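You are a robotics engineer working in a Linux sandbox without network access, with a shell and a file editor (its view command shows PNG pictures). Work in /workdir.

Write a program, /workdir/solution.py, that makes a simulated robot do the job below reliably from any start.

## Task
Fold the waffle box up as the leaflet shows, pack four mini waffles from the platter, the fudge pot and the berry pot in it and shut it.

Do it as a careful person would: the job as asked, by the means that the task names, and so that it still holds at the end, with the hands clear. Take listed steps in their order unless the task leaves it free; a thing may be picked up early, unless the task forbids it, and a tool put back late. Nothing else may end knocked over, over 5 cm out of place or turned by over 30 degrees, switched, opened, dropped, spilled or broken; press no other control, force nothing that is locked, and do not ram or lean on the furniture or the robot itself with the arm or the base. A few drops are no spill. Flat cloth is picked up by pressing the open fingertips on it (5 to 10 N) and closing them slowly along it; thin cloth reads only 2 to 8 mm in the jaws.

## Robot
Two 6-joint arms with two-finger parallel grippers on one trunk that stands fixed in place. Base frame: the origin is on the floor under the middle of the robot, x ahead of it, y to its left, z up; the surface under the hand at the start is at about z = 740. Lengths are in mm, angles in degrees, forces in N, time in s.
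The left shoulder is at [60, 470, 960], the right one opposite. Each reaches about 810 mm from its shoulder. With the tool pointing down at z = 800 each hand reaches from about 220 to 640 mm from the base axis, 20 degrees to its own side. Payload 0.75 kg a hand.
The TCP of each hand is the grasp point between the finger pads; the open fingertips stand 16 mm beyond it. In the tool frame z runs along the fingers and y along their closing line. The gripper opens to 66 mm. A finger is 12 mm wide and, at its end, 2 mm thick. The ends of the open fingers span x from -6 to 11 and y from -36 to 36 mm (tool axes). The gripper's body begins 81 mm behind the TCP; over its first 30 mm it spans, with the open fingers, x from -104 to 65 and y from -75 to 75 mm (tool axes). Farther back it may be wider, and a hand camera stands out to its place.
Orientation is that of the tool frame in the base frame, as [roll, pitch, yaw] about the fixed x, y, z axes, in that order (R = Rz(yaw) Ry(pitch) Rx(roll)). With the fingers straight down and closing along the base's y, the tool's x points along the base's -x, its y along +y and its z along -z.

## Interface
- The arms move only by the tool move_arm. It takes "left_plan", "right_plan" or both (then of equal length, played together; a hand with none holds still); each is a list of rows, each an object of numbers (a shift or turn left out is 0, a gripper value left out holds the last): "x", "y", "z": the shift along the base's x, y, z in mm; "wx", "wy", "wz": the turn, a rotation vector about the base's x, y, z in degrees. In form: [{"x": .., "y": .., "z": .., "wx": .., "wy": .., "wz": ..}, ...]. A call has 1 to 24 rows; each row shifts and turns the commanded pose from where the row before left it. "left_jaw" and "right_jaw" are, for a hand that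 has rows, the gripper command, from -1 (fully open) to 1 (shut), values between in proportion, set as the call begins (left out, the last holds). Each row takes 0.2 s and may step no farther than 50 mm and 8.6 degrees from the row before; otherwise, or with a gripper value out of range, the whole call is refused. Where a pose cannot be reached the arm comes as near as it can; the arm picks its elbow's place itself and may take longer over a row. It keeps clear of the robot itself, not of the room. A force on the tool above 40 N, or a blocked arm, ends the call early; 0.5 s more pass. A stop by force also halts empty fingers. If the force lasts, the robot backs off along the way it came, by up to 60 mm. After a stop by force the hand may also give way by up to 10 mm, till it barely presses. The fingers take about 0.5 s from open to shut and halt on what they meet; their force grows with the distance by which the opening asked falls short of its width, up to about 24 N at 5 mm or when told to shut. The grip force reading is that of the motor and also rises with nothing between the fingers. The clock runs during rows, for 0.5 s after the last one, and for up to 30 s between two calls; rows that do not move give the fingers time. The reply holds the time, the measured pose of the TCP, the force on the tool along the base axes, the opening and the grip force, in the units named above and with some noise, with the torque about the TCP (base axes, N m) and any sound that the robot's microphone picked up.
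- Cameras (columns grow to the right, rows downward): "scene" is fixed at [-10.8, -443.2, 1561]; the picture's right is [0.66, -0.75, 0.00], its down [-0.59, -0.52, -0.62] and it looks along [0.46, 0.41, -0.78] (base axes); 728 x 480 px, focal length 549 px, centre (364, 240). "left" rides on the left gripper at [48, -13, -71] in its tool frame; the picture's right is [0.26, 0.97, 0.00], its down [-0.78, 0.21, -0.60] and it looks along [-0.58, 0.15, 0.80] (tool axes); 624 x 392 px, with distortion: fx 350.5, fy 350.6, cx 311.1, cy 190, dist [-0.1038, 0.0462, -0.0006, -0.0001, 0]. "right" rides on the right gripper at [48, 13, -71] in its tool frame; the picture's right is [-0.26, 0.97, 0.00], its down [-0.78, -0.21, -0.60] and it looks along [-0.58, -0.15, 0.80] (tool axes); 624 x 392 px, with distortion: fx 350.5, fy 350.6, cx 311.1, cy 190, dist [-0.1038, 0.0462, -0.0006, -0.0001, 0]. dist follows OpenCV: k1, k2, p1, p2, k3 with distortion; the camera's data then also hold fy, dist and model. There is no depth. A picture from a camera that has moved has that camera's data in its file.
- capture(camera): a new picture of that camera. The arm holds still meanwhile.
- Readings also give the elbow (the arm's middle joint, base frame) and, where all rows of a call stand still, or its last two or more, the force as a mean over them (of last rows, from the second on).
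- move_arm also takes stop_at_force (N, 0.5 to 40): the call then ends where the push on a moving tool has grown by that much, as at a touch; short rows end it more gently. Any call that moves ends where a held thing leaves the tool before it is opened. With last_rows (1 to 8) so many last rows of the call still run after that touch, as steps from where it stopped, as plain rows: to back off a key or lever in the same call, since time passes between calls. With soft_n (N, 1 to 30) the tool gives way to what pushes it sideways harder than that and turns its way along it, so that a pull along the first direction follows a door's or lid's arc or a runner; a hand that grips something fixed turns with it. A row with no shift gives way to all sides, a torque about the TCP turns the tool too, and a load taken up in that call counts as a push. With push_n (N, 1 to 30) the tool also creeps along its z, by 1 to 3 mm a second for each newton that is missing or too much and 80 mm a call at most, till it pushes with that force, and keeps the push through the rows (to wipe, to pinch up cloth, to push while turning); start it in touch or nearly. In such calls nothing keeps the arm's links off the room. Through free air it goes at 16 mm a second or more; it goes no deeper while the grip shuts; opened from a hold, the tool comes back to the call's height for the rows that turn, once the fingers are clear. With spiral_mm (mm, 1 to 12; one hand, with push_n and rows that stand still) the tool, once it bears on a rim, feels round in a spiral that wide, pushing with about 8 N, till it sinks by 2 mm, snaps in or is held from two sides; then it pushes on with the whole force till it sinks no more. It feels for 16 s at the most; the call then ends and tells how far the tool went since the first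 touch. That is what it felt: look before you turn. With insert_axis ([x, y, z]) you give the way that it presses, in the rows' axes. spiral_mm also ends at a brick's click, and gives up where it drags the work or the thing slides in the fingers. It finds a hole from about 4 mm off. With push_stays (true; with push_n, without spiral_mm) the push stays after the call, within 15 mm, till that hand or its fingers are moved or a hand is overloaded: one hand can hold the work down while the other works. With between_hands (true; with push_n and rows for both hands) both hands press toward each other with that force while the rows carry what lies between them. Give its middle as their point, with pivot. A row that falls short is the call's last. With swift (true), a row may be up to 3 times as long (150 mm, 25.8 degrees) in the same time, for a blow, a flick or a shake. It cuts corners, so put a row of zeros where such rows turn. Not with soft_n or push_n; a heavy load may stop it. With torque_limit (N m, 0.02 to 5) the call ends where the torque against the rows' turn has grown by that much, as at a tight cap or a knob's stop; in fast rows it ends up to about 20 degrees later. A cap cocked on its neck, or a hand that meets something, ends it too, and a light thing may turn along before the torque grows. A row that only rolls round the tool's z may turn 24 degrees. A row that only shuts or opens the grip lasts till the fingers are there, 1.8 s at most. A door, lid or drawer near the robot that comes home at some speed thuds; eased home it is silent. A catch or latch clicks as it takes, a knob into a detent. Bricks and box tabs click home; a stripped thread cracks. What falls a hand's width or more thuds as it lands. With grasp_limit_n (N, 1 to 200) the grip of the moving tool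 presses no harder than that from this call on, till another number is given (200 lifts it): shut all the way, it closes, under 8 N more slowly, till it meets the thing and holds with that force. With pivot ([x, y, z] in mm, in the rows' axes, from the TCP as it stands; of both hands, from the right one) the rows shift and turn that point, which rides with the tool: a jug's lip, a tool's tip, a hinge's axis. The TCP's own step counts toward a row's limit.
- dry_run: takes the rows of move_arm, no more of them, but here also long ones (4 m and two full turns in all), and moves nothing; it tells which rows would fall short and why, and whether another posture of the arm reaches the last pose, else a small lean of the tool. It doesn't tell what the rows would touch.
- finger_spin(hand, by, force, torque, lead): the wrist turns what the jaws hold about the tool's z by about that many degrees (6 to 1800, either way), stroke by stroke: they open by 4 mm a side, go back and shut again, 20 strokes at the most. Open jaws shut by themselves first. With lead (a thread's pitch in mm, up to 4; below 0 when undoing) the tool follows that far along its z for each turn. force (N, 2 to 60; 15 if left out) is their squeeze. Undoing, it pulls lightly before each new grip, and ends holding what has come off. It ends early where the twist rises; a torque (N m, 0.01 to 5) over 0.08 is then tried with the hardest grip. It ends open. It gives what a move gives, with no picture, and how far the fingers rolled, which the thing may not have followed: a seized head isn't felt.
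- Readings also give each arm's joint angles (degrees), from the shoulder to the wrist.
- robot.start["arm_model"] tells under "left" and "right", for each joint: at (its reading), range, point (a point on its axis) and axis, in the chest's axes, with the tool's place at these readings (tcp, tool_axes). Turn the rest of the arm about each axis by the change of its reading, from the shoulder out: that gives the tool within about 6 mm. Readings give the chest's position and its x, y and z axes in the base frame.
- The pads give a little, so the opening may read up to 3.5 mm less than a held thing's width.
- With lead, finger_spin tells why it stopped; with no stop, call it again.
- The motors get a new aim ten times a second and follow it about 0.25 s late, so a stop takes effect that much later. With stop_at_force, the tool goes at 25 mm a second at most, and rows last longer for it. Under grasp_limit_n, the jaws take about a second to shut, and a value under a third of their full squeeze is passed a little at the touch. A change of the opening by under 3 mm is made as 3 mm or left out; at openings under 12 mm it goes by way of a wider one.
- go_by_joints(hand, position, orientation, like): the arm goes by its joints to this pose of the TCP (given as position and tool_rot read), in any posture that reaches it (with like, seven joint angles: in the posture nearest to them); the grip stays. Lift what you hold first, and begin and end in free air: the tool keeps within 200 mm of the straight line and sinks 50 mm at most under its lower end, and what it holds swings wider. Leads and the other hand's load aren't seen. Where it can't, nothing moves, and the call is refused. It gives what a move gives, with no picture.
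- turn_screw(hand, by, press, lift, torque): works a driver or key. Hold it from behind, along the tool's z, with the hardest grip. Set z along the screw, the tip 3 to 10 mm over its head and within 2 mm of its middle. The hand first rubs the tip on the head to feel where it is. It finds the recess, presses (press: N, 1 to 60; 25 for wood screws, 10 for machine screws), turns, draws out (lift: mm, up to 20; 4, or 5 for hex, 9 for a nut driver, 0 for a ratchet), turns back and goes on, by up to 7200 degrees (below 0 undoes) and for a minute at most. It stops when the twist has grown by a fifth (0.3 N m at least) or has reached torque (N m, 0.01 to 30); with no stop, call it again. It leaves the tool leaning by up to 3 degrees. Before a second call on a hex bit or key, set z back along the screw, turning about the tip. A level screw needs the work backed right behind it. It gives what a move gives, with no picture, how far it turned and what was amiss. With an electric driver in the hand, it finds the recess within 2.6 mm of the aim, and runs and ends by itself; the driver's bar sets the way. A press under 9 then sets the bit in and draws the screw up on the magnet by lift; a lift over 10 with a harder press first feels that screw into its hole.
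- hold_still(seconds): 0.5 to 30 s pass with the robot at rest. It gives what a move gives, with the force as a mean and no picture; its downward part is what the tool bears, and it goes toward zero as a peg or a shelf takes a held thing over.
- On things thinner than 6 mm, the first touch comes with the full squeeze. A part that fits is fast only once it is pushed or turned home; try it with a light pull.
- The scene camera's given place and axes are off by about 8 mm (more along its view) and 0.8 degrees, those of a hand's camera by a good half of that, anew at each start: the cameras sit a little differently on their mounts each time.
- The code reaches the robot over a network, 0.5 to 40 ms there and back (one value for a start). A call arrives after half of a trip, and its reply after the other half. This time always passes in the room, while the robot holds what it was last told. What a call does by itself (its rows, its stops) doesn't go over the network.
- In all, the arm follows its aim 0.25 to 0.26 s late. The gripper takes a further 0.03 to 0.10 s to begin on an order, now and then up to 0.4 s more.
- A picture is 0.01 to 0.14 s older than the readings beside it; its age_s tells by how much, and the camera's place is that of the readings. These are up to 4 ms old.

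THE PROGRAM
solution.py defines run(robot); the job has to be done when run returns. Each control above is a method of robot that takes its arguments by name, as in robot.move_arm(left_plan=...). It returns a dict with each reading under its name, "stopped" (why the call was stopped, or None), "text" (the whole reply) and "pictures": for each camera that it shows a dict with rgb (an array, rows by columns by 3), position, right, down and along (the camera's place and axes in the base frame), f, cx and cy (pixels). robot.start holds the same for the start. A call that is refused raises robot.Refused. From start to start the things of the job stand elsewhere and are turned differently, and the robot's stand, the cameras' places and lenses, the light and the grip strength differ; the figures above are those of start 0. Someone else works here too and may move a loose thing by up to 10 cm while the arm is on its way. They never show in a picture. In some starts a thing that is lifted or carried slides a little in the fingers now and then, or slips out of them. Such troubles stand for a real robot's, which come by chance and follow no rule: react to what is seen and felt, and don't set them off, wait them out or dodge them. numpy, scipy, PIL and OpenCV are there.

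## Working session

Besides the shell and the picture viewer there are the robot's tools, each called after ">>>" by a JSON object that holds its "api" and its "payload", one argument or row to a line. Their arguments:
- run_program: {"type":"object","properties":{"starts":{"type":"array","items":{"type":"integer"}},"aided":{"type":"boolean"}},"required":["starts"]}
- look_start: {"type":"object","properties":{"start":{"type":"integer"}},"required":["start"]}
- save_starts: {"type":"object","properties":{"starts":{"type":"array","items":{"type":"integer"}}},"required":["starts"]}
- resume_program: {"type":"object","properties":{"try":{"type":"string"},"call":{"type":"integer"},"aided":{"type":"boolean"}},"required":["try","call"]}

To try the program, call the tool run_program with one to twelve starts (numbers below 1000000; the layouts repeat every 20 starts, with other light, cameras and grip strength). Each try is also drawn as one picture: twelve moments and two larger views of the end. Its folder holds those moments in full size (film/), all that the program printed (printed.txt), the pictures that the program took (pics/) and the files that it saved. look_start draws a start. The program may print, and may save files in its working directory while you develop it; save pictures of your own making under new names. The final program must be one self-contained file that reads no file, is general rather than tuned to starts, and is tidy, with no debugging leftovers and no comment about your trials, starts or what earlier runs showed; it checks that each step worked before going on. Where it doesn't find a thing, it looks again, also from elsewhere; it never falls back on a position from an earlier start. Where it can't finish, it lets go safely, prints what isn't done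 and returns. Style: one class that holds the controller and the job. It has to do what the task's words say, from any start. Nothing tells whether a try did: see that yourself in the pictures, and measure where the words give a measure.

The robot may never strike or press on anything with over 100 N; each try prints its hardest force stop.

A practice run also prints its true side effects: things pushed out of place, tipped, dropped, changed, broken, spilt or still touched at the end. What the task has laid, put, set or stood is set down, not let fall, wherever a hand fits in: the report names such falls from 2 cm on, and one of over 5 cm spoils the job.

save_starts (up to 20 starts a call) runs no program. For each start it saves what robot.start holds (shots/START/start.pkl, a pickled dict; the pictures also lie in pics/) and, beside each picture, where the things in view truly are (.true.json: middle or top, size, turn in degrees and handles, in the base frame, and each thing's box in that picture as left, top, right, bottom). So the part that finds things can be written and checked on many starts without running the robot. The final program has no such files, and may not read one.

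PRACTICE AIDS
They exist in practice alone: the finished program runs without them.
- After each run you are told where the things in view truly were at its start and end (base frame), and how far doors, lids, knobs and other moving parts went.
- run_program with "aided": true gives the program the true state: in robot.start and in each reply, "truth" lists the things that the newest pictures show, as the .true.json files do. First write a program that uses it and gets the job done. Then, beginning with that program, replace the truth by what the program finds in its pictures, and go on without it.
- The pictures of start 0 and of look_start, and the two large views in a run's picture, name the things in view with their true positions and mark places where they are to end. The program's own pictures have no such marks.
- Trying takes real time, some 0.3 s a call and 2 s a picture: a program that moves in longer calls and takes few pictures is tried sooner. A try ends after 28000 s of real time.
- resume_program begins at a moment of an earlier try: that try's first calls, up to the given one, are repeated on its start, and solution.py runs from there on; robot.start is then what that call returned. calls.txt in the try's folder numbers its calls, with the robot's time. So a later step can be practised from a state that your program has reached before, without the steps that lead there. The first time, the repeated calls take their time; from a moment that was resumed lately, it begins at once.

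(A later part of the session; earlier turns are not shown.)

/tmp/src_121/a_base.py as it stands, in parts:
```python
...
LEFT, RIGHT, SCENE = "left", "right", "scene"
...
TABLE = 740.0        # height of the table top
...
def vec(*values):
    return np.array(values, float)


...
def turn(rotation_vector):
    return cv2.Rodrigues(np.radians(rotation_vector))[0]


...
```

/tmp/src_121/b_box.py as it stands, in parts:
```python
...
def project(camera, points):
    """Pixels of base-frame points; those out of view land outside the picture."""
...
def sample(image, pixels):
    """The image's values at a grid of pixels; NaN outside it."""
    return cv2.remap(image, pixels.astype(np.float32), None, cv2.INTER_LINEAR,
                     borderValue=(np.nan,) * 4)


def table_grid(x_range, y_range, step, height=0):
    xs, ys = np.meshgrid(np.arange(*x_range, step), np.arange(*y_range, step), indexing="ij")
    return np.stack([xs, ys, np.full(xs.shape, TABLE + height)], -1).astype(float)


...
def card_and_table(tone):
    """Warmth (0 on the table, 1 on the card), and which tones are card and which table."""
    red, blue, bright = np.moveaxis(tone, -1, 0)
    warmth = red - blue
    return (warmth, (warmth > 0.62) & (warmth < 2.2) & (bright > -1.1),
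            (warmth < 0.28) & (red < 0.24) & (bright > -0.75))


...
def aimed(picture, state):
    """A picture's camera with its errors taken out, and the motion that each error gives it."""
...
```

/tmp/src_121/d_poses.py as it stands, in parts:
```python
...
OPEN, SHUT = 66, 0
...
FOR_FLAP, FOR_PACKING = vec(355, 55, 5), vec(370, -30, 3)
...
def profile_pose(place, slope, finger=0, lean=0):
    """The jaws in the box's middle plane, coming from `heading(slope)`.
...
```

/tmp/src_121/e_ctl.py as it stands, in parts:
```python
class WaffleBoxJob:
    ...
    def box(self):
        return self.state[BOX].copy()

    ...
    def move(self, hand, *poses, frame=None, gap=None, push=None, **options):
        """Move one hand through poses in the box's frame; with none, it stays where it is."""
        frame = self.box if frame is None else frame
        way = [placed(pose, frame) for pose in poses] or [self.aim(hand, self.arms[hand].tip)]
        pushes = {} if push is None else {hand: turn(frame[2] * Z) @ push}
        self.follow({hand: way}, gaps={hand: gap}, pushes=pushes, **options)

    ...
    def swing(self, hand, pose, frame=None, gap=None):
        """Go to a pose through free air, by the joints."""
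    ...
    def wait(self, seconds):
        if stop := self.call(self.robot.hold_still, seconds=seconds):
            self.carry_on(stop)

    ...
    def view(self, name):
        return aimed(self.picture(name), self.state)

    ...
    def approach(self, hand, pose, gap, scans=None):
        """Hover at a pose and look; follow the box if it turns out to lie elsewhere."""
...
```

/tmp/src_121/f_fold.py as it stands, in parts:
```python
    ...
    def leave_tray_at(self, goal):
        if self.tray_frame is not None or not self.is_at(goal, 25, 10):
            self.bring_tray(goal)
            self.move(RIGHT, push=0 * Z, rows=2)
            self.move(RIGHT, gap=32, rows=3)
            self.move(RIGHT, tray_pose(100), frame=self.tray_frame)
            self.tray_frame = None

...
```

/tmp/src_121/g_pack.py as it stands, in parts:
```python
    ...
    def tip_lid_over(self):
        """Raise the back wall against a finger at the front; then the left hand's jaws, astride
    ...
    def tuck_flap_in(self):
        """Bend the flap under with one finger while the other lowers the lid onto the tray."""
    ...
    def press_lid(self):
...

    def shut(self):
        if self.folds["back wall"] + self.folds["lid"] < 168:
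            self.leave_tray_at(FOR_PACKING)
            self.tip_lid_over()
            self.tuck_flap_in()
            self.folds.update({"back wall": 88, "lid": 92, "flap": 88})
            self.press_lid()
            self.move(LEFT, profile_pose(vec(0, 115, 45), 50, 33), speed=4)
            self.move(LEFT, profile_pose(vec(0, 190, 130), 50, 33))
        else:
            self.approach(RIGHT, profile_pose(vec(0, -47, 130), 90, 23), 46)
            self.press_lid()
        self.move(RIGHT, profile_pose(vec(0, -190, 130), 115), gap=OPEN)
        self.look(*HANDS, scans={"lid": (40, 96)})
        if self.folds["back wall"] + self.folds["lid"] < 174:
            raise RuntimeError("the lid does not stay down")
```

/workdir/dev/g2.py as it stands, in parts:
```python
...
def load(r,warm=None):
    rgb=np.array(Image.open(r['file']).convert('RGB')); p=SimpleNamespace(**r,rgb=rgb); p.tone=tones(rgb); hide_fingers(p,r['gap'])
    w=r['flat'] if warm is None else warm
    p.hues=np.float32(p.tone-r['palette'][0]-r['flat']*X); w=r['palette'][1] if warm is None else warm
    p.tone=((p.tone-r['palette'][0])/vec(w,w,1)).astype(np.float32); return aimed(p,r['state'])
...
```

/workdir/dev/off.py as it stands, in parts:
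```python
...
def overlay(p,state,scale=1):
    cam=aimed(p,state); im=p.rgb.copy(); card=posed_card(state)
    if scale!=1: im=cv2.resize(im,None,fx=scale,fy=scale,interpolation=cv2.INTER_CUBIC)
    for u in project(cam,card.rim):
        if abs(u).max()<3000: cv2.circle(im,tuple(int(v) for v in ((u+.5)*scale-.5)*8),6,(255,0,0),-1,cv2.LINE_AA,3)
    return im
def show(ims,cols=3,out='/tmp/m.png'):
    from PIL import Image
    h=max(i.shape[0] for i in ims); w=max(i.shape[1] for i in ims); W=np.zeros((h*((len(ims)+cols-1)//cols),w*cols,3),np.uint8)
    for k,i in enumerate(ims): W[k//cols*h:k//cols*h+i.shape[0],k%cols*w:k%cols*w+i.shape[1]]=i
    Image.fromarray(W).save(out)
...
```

View /tmp/m.png

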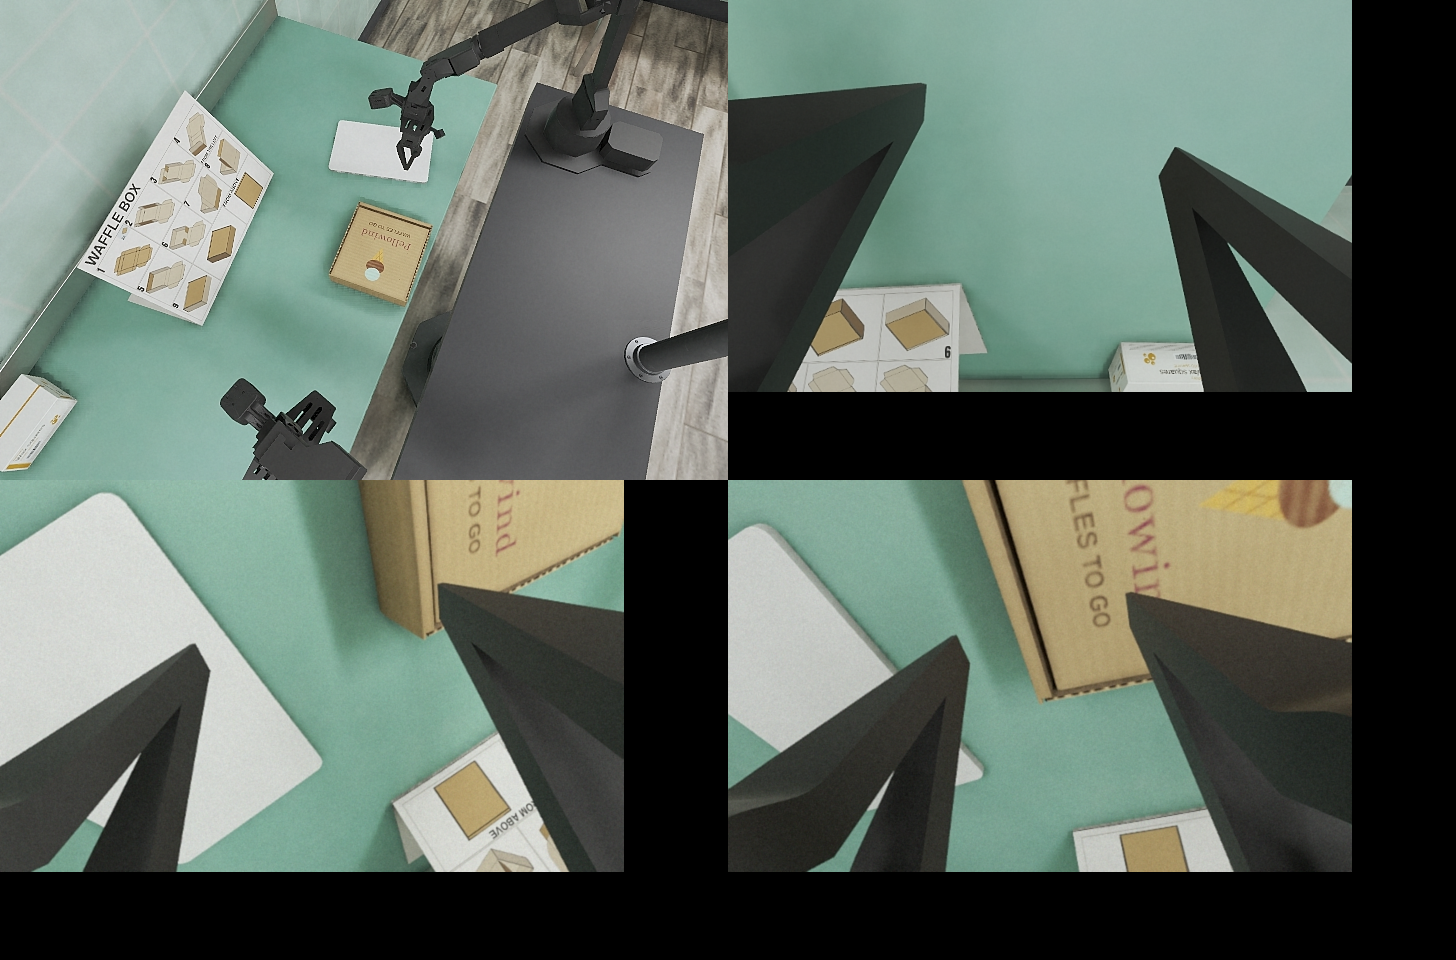

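```bash
cd /workdir && cat > dev/l2.py <<'EOF'
exec(open('/workdir/dev/off.py').read())
L=pickle.load(open('/tmp/lids.pkl','rb')); ims=[]
for run,n,P,before,st,T in L:
    cam=aimed(P[1],before[0]); o=[]
    for h in (56,59,62,66,72):
        pts=table_grid((-60,61),(-88,-80),2,h)-TABLE*Z
        pts=vec(*before[0][:2],TABLE)+pts@turn(-before[0][2]*Z)
        w,c,t=card_and_table(sample(cam.tone,project(cam,pts))); o.append('%d/%d'%(c.sum(),np.isfinite(w).sum()))
    print(run,n,T.get('back wall'),T.get('lid'),*o)
    if (run,n) in(('119_start120',836),('099_start11',784)): ims.append(overlay(P[1],before[0]))
show(ims,2)
EOF
python3 dev/l2.py
```

```text
099_start10 713 50.7 55.8 79/79 78/78 78/78 78/78 77/77
099_start11 702 50.5 55.0 61/61 61/61 61/61 60/60 60/60
099_start11 784 82.0 60.2 59/59 59/59 59/59 58/58 58/58
099_start11 836 82.0 60.2 60/60 60/60 60/60 59/59 59/59
099_start14 691 87.5 92.5 61/61 39/60 0/60 0/59 0/59
099_start3 716 50.8 55.9 51/51 50/50 50/50 50/50 49/49
099_start6 760 50.5 54.8 52/52 51/51 51/51 51/51 51/51
099_start8 880 50.7 55.6 51/51 51/51 50/50 50/50 50/50
099_start8 928 50.7 55.8 46/46 46/46 45/45 45/45 45/45
101_start10 736 87.5 92.6 77/77 24/77 0/76 0/76 0/75
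102_start10 790 87.5 92.5 73/73 55/73 9/73 0/72 0/72
103_start0 734 87.6 94.3 54/71 8/71 0/70 0/70 0/70
103_start12 705 87.6 93.4 63/63 31/63 0/63 0/62 0/62
103_start13 710 87.6 93.3 50/52 13/52 0/51 0/51 0/51
103_start13 734 87.6 93.3 0/0 0/0 0/0 0/0 0/0
103_start18 811 87.5 92.5 67/67 50/66 10/66 0/66 0/65
103_start2 740 87.6 93.3 51/67 0/67 0/67 0/66 0/66
103_start21 733 87.5 92.5 58/58 32/58 0/58 0/58 0/57
103_start24 749 87.5 92.4 63/63 32/63 0/62 0/62 0/62
103_start35 718 87.5 92.5 63/63 32/63 0/62 0/62 0/62
103_start5 741 87.5 92.5 50/66 17/66 0/65 0/65 0/65
113_start115 853 87.5 92.5 43/43 30/43 0/42 0/42 0/42
119_start113 851 87.6 94.3 52/52 21/52 0/51 0/51 0/51
119_start114 867 87.5 92.8 74/74 31/74 0/73 0/73 0/73
119_start119 881 87.5 92.6 70/70 28/70 0/70 0/70 0/69
119_start120 836 87.6 94.1 72/72 36/72 0/71 0/71 0/71
119_start124 854 87.5 92.6 81/81 61/81 0/81 0/81 0/80
119_start125 847 87.6 94.4 68/83 17/83 0/82 0/82 0/81
119_start126 874 87.6 93.1 68/68 51/68 0/67 0/67 0/67
119_start127 872 87.5 92.5 63/63 30/63 0/62 0/62 0/62
119_start128 920 87.6 94.2 38/74 0/74 0/74 0/73 0/73
119_start129 854 87.6 93.5 79/79 36/78 0/78 0/78 0/77
```

View /tmp/m.png

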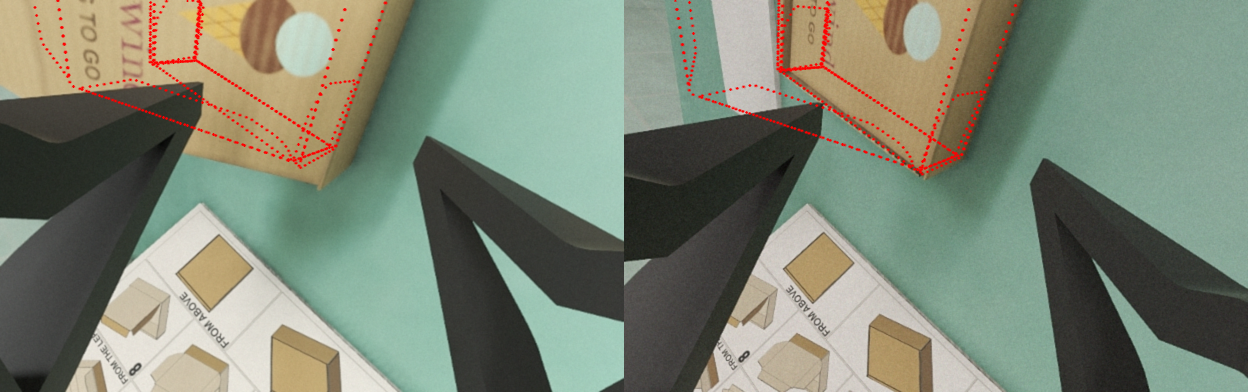

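```bash
cd /workdir && python3 - <<'EOF'
p='src/g_pack.py'; s=open(p).read()
old=s[s.index('    def shut(self):'):]
new='''    def lid_shows(self):
        """Whether the left hand's camera, behind the box, sees card above the front wall."""
        camera, band = self.view(LEFT), table_grid((-60, 61), (-88, -80), 2, 66)
        band = vec(*self.box[:2], 0) + band @ turn(-self.box[2] * Z)
        return card_and_table(sample(camera.tone, project(camera, band)))[1].sum() > 20

    def shut(self):
        behind = profile_pose(vec(0, 190, 130), 50, 33)
        if self.folds["back wall"] + self.folds["lid"] < 162:
            self.leave_tray_at(FOR_PACKING)
            self.tip_lid_over()
            self.tuck_flap_in()
            self.folds.update({"back wall": 88, "lid": 92, "flap": 88})
            self.press_lid()
            self.move(LEFT, profile_pose(vec(0, 115, 45), 50, 33), speed=4)
            self.move(LEFT, behind)
        else:
            self.approach(RIGHT, profile_pose(vec(0, -47, 130), 90, 23), 46)
            self.press_lid()
            self.swing(LEFT, behind, gap=OPEN)
        self.move(RIGHT, profile_pose(vec(0, -190, 130), 115), gap=OPEN)
        self.wait(5)
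        if self.lid_shows():
            self.folds["lid"] = 60
            raise RuntimeError("the lid does not stay down")
'''
s=s.replace(old,new); open(p,'w').write(s)
EOF
grep -h ERR runs/{098,099,103,111,112,113,119}_start*/log.txt | sed -E 's/^ERR ([a-z_]+:[0-9]+ )+//' | cut -c1-60 | sort | uniq -c | sort -rn; grep -lE "not in the jaws|left the tool" runs/{098,099,103,109,111,113,119}_start*/log.txt | tr '\n' ' '; grep -E -B3 -A8 "ERR.*(not in the jaws|left the tool)" runs/{098,099,103,111,113,119}_start*/log.txt | cut -c1-220 | head -70
```

```text
     36 the pot is no longer where it was
     12 stopped in row 1 (left hand): the force on the tool passed i
     11 the near wing springs back too far
     11 the far side does not lift off the table
      6 the box is not seen as it should be
      5 stopped in row 17 (right hand): the arm was blocked (hand on
      4 the waffle is no longer where it was
      4 the scene camera does not see the table
      4 the right camera does not see the table
      4 a pose is beyond the right arm's reach
      3 the views of the blank do not agree
      3 the lid does not stay down
      3 the left hand does not hold the card
      3 stopped in row 2 (right hand): the force on the tool passed 
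      3 stopped in row 16 (right hand): the arm was blocked (hand on
      2 the tabs did not click
      2 the right hand does not hold the card
      2 the blank does not come to its place
      2 stopped in row 10 (left hand): the force on the tool passed 
      2 stopped in row 1 (right hand): the force on the tool passed 
      1 stopped in row 9 (left hand): the force on the tool passed i
      1 stopped in row 4 (right hand): the force on the tool passed 
      1 stopped in row 15 (left hand): the force on the tool passed 
      1 a finger meets something beside the pot
      1 <lambda>:1862 put_down:1828 put_down:1550 the waffle meets s
      1 <lambda>:1862 put_down:1828 put_down:1550 the pot meets some
      1 <lambda>:1862 put_down:1828 put_down:1548 the box has moved
runs/098_start2/log.txt runs/099_start10/log.txt runs/099_start14/log.txt runs/099_start15/log.txt runs/099_start4/log.txt runs/099_start8/log.txt runs/099_start9/log.txt runs/103_start12/log.txt runs/103_start13/log.txt runs/113_start114/log.txt runs/113_start115/log.txt runs/113_start116/log.txt runs/113_start123/log.txt runs/119_start102/log.txt runs/119_start113/log.txt runs/119_start125/log.txt runs/119_start127/log.txt grep: runs/109_start*/log.txt: No such file or directory
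```

```bash
cd /workdir && for r in 098_start2 103_start12 113_start115 119_start113 119_start125 119_start127; do echo "-- $r"; awk '/^== /{st=$2} /left the tool|not in the jaws|HEARD.*thud/{print "st" st, substr($0,1,110)}' runs/$r/log.txt | head -5; done; echo; awk '/^== 13/{f=1} /^== 19/{f=0} f' runs/119_start127/log.txt | grep -B12 -A14 ERR | cut -c1-200; grep -h "held(" runs/119_start*/log.txt | grep -oE 'held\(.*' | sort | uniq -c | sort -rn | head -50 | tr '\n' ';'
```

```text
-- 098_start2
st13   #741 STOP stopped in row 5 (right hand): the held thing left the tool; the commanded pose 
-- 103_start12
st13   #604 STOP stopped in row 3 (right hand): the held thing left the tool; the commanded pose 
-- 113_start115
st6   #310 STOP stopped in row 3 (right hand): the held thing left the tool; the commanded pose 
-- 119_start113
st6   #307 STOP stopped in row 3 (right hand): the held thing left the tool; the commanded pose 
-- 119_start125
st6   #309 STOP stopped in row 3 (right hand): the held thing left the tool; the commanded pose 
-- 119_start127
st6   #299 STOP stopped in row 3 (right hand): the held thing left the tool; the commanded pose 

    #636 seek w(58 -323|5) p(142 -316|-3) p(135 -232|-3)
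    #659 felt 0.0 F 1.6 0.5 1.8 1.4 2.3 2.2 1.8 1.9 1.2 1.4 1.8 1.2 1.4 0.8 1.2 1.5 1.5 2.5
    #662 pick w(57 -323|9) az 8 h 8.0 45.1
  #664 t1256 look  (372 -30 3) d(6.7 -3.3 0.0|0) 175:3  held(1 -0 2|0) g45
    #686 felt 1.9 F 1.5 0.4 1.7 1.1 0.3 1.9 1.5 0.3 0.6 1.3 2.2 1.5 0.9 1.7 1.8 1.3 1.7 2.0 1.4 1.3 5.0
    put [-52. -32.]
  #691 t1286 look r (371 -30 3) d(6.1 -3.2 -0.2|0) 222:6 
    in box w(55 -31|0) w(52 38|0) w(-51 -32|-1) w(-55 36|-1)
      true m(52 38 13|0 0) m(56 -31 13|0 0) m(-54 36 13|0 0) m(-51 -32 13|-1 0) f(137 -232 24|14 0) b(145 -315 24|-6 0)
== 17 #691 t1286 pack a pot
    #693 seek p(142 -315|-3) p(134 -232|-3)
    #703 felt 23.3 F 1.6 0.3 0.6 0.9 1.3 3.1
ERR pack:1586 pick_up:1837 pick_up:1549 a finger meets something beside the pot
  #714 t1315 look  (371 -31 3) d(6.0 -3.6 -0.2|0) 207:5 
  #717 t1319 look r (371 -30 3) d(5.9 -3.2 -0.2|0) 228:5 
    in box w(56 -31|0) w(52 38|1) w(-51 -32|-2) w(-55 36|-1)
      true m(52 38 13|0 0) m(56 -31 13|0 0) m(-54 36 13|0 0) m(-51 -32 13|-1 0) f(137 -232 24|14 0) b(145 -315 24|-6 0)
    #719 seek p(142 -316|-3) p(134 -233|-3)
    #741 felt 0.0 F 1.1 0.9 1.0 1.3 2.1 2.1 1.1 1.6 1.3 1.8 1.6 1.2 1.5 1.0 1.4 1.4 1.2 1.0
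    #744 pick p(134 -232|7) az 10 h 8.0 42.0
  #746 t1356 look  (371 -30 3) d(6.4 -3.0 -0.0|0) 176:3  held(3 -1 6|0) g42
    #769 felt 0.0 F 1.0 0.1 -0.2 1.1 1.2 1.1 0.9 1.3 1.4 1.1 1.2 0.8 0.5 0.8 1.2 0.8 0.2 1.3 1.5 0.9 0.3 4.5
    put [ 0. 36.]
  #774 t1387 look r (371 -30 3) d(6.0 -3.0 -0.2|0) 221:5 
    in box w(56 -32|1) w(-51 -32|-1) w(-55 36|0) w(53 37|1) p(1 36|-3)
      true m(52 37 13|0 0) m(56 -31 13|0 0) m(-54 36 13|0 0) m(-51 -32 13|-1 0) f(2 36 19|7 0) b(145 -316 24|-6 0)
== 18 #774 t1387 pack a pot
      2 held(2 -3 5|0) g46;      2 held(1 -1 3|0) g46;      1 held(6 -1 10|1) g42;      1 held(5 0 10|0) g41;      1 held(5 -2 7|0) g41;      1 held(5 -1 4|1) g42;      1 held(4 0 7|0) g41;      1 held(4 -3 6|0) g41;      1 held(4 -2 8|1) g42;      1 held(3 0 4|0) g45;      1 held(3 -2 5|0) g42;      1 held(3 -1 6|0) g42;      1 held(3 -1 6|0) g41;      1 held(3 -1 5|0) g41;      1 held(3 -1 2|0) g43;      1 held(3 -1 1|0) g42;      1 held(3 -0 4|0) g43;      1 held(2 0 3|0) g46;      1 held(2 0 3|0) g45;      1 held(2 0 2|0) g46;      1 held(2 -3 6|2) g42;      1 held(2 -2 6|0) g42;      1 held(2 -1 8|0) g46;      1 held(2 -1 6|0) g42;      1 held(2 -1 5|0) g42;      1 held(2 -1 3|0) g42;      1 held(2 -0 5|0) g42;      1 held(2 -0 3|0) g46;      1 held(1 0 3|0) g45;      1 held(1 -3 5|0) g45;      1 held(1 -3 -6|4) g45;      1 held(1 -1 6|0) g45;      1 held(1 -1 5|0) g46;      1 held(1 -1 4|0) g46;      1 held(1 -1 4|0) g43;      1 held(1 -1 2|1) g43;      1 held(1 -1 0|0) g43;      1 held(1 -0 4|1) g42;      1 held(1 -0 4|0) g46;      1 held(1 -0 3|0) g44;      1 held(1 -0 2|0) g45;      1 held(0 -3 1|0) g43;      1 held(0 -2 3|0) g45;      1 held(0 -1 7|0) g42;      1 held(0 -1 4|0) g46;      1 held(0 -1 4|0) g42;      1 held(0 -1 2|0) g46;      1 held(0 -0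 3|0) g43;      1 held(-3 -0 8|0) g43;      1 held(-2 1 -1|1) g45;
```

```bash
cd /workdir && cat src/c_goods.py; grep -h HEARD runs/{098,099,103,111,113,119}_start*/log.txt | sed -E 's/ *#[0-9]+ //' | sort | uniq -c
```

```text
# ------------------------------------------------------------------------------ the goods

ON_TABLE, IN_BOX, ON_PLATTER = 0.0, 3.0, 8.0      # the heights that a thing can stand at
CARRIED = 80.0                                    # clears the walls even if the thing has slid


def solid(corners, *levels):
    """The corners of a prism or a cone, from the height and the radius of each of its ends."""
    angles = (np.arange(corners) + 0.5) * 360 / corners
    return np.array([(r * cos(a), r * sin(a), z) for z, r in levels for a in angles])


# These tests take a picture's hues: its tones less the table's, with the flat card's warmth
# also taken off the redness, which leaves them free of the table's shade of green.
def looks_baked(red, blue, bright):
    return np.minimum(0.13 * bright - blue - 0.38, (bright + 1.2) / 4) / 0.08


def looks_like_sauce(red, blue, bright):
    return np.minimum(red - blue - 0.19 * bright + 0.15, blue + 0.15) / 0.05


def looks_white(red, blue, bright):
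    return np.min([red + blue + 0.27, blue + 0.06, blue - red - 0.09, bright + 0.6], 0) / 0.05


def looks_coloured(red, blue, bright):
    return -looks_white(red, blue, bright)


# A thing's look is a list of parts, each drawn over those before it. `spot` tells which part
# gives it away, how far from its axis toward the camera, at what height and over what width.
WAFFLE_LOOK = SimpleNamespace(
    parts=[(solid(4, (0.5, 36), (19.5, 36)), looks_baked)],
    spot=(0, 0, 10, 14), yaws=(0, 30, 60))
POT_ON_WHITE = SimpleNamespace(
    parts=[(solid(16, (0, 17.7), (28.5, 21.3)), looks_like_sauce),
           (solid(16, (28.5, 23.2), (32, 23.2)), looks_white)],
    spot=(0, 17, 8, 4), yaws=(0,))
POT_ON_CARD = SimpleNamespace(
    parts=[(solid(16, (28.5, 27), (32, 27)), looks_coloured), POT_ON_WHITE.parts[1]],
    spot=(1, 0, 32, 12), yaws=(0,))

# `hold` is the height of the fingertips on a thing; `outside` and `inside` are its looks.
WAFFLE = SimpleNamespace(name="waffle", width=52, hold=7, outside=WAFFLE_LOOK, inside=WAFFLE_LOOK,
                         slots=[(x, y) for x in (52, -52) for y in (36, -32)])
POT = SimpleNamespace(name="pot", width=46, hold=12, outside=POT_ON_WHITE, inside=POT_ON_CARD,
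                      slots=[(0, 36), (0, -32)])
GOODS = (WAFFLE, POT)


def apart(first, second):
    return np.hypot(*(first[:2] - second[:2]))


def likeness(look, camera):
    """For each part of a look, how much each pixel is like it: -1 to 1, and 0 if hidden."""
    hues = np.moveaxis(camera.hues, -1, 0)
    images = [np.nan_to_num(test(*hues).clip(-1, 1)) for _, test in look.parts]
    images[-1] = cv2.morphologyEx(images[-1], cv2.MORPH_CLOSE, np.ones((5, 5)))
    return images


def silhouette(look, frame, height, camera):
    """For each pixel, which part of a thing that stands here covers it, counted from 1."""
    drawn = np.zeros(camera.tone.shape[:2], np.uint8)
    for index, (corners, _) in enumerate(look.parts, 1):
        points = vec(*frame[:2], TABLE + height) + corners @ turn(frame[2] * Z).T
        outline = cv2.convexHull(np.int32(16 * project(camera, points)))
        cv2.fillConvexPoly(drawn, outline, index, cv2.LINE_8, 4)
    return drawn


def fit_thing(look, place, height, camera, images, others=()):
    """The thing near `place` that best explains what `others` leave of a picture, or None."""
    def evidence(frame):
        drawn = silhouette(look, frame, height, camera)
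        values = [image[drawn == index] for index, image in enumerate(images, 1)]
        return np.array([(v.clip(0, 1).sum(), -v.clip(-1, 0).sum()) for v in values]).T

    def score(frame):
        confirmed, denied = evidence(frame)
        return confirmed[look.spot[0]] - denied.sum()

    for other in others:
        taken = silhouette(look, other.frame, height, camera) > 0
        images = [np.where(taken, -0.2, image) for image in images]
    frame = max((vec(*place[:2], yaw) for yaw in look.yaws), key=score)
    best, moves = score(frame), [X, -X, Y, -Y] + [2 * Z, -2 * Z] * (len(look.yaws) > 1)
    for step in (4, 2, 1, 0.5):
        last = None
        while best != last and apart(frame, place) < 40:
            last = best
            for move in moves:
                if (trial := score(frame + step * move)) > best:
                    best, frame = trial, frame + step * move
    pixel = np.linalg.norm(vec(*frame[:2], TABLE + height) - camera.eye) / camera.focal[0]
    confirmed, denied = evidence(frame) * pixel ** 2
    if apart(frame, place) > 35 or confirmed.sum() < 1000 or (confirmed < 40 + 1.8 * denied).any():
        return None
    redness = np.nanmedian(camera.hues[silhouette(look, frame, height, camera) == 1, 0])
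    return SimpleNamespace(frame=frame, height=height, redness=redness)


def find_things(kind, camera, inside, wanted):
    """The things of a kind in the box, or outside it, at the places that `wanted` allows."""
    look, height = (kind.inside, IN_BOX) if inside else (kind.outside, ON_PLATTER)
    part, ahead, above, width = look.spot
    things, images = [], likeness(look, camera)
    grid = table_grid((230, 700), (-505, 320), 3, height + above)
    spots = grid + ahead * unit((camera.eye - grid) * (X + Y))
    heat = np.nan_to_num(sample(images[part], project(camera, spots)))
    heat = np.where(wanted(grid), cv2.GaussianBlur(heat, (0, 0), width / 3), -1)
    while heat.max() > 0.1:
        peak = grid[np.unravel_index(heat.argmax(), heat.shape)]
        heat[np.linalg.norm(grid - peak, axis=-1) < 30] = -1
        if thing := fit_thing(look, peak, height, camera, images, things):
            things.append(thing)
    for _ in range(len(things)):
        place = things.pop(0).frame
        if thing := fit_thing(look, place, height, camera, images, things):
            thing.kind = kind
            things.append(thing)
    return things


def stands_on_platter(thing, camera):
    """Whether more white than table shows at the side of a thing's foot that faces the camera."""
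    around = solid(36, (thing.height, thing.kind.width / 2 + 6))
    middle = vec(*thing.frame[:2], TABLE)
    facing = around[around[:, :2] @ (camera.eye - middle)[:2] > 0]
    pixels = project(camera, middle + facing[None])
    white = looks_white(*sample(camera.hues, pixels)[0].T) > 0
    return white.sum() >= (card_and_table(sample(camera.tone, pixels)[0])[2] & ~white).sum()


     39 HEARD click, click
```

```bash
cd /workdir && ls && ls src dev && wc -l src/*.py
```

```text
dev
marks
pics
runs
shots
solution.py
src
start0
dev:
__pycache__
boxmodel.py
build.py
cam.py
ctl.py
e1.py
e2.py
e3.py
e4.py
exp.py
extra.py
fit.py
flat.py
g0.py
g1.py
g10.py
g11.py
g12.py
g13.py
g14.py
g15.py
g2.py
g3.py
g4.py
g5.py
g6.py
g7.py
g8.py
g9.py
hooks.py
l1.py
l2.py
lib.py
mock.py
mont.py
off.py
p1.py
p2.py
p3.py
p4.py
p5.py
p6.py
p7.py
pe.py
pinch.py
plot.py
q1.py
q10.py
q11.py
q12.py
q13.py
q2.py
q3.py
q4.py
q5.py
q6.py
q7.py
q8.py
q9.py
rc.py
reach.py
seq_front.py
sum.sh
t1.py
t10.py
t11.py
t12.py
t13.py
t14.py
t2.py
t3.py
t4.py
t5.py
t6.py
t7.py
t8.py
t9.py
tr.sh
trial.py
u1.py
u10.py
u11.py
u2.py
u3.py
u4.py
u5.py
u6.py
u7.py
u8.py
u9.py
v1.py
v2.py
w1.py
w2.py
w3.py
x_settle.py

src:
a_base.py
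b_box.py
c_goods.py
d_poses.py
e_ctl.py
f_fold.py
g_pack.py
h_run.py
z_main.py
  152 src/a_base.py
  288 src/b_box.py
  136 src/c_goods.py
  144 src/d_poses.py
  306 src/e_ctl.py
  407 src/f_fold.py
  248 src/g_pack.py
   75 src/h_run.py
    4 src/z_main.py
 1760 total
```

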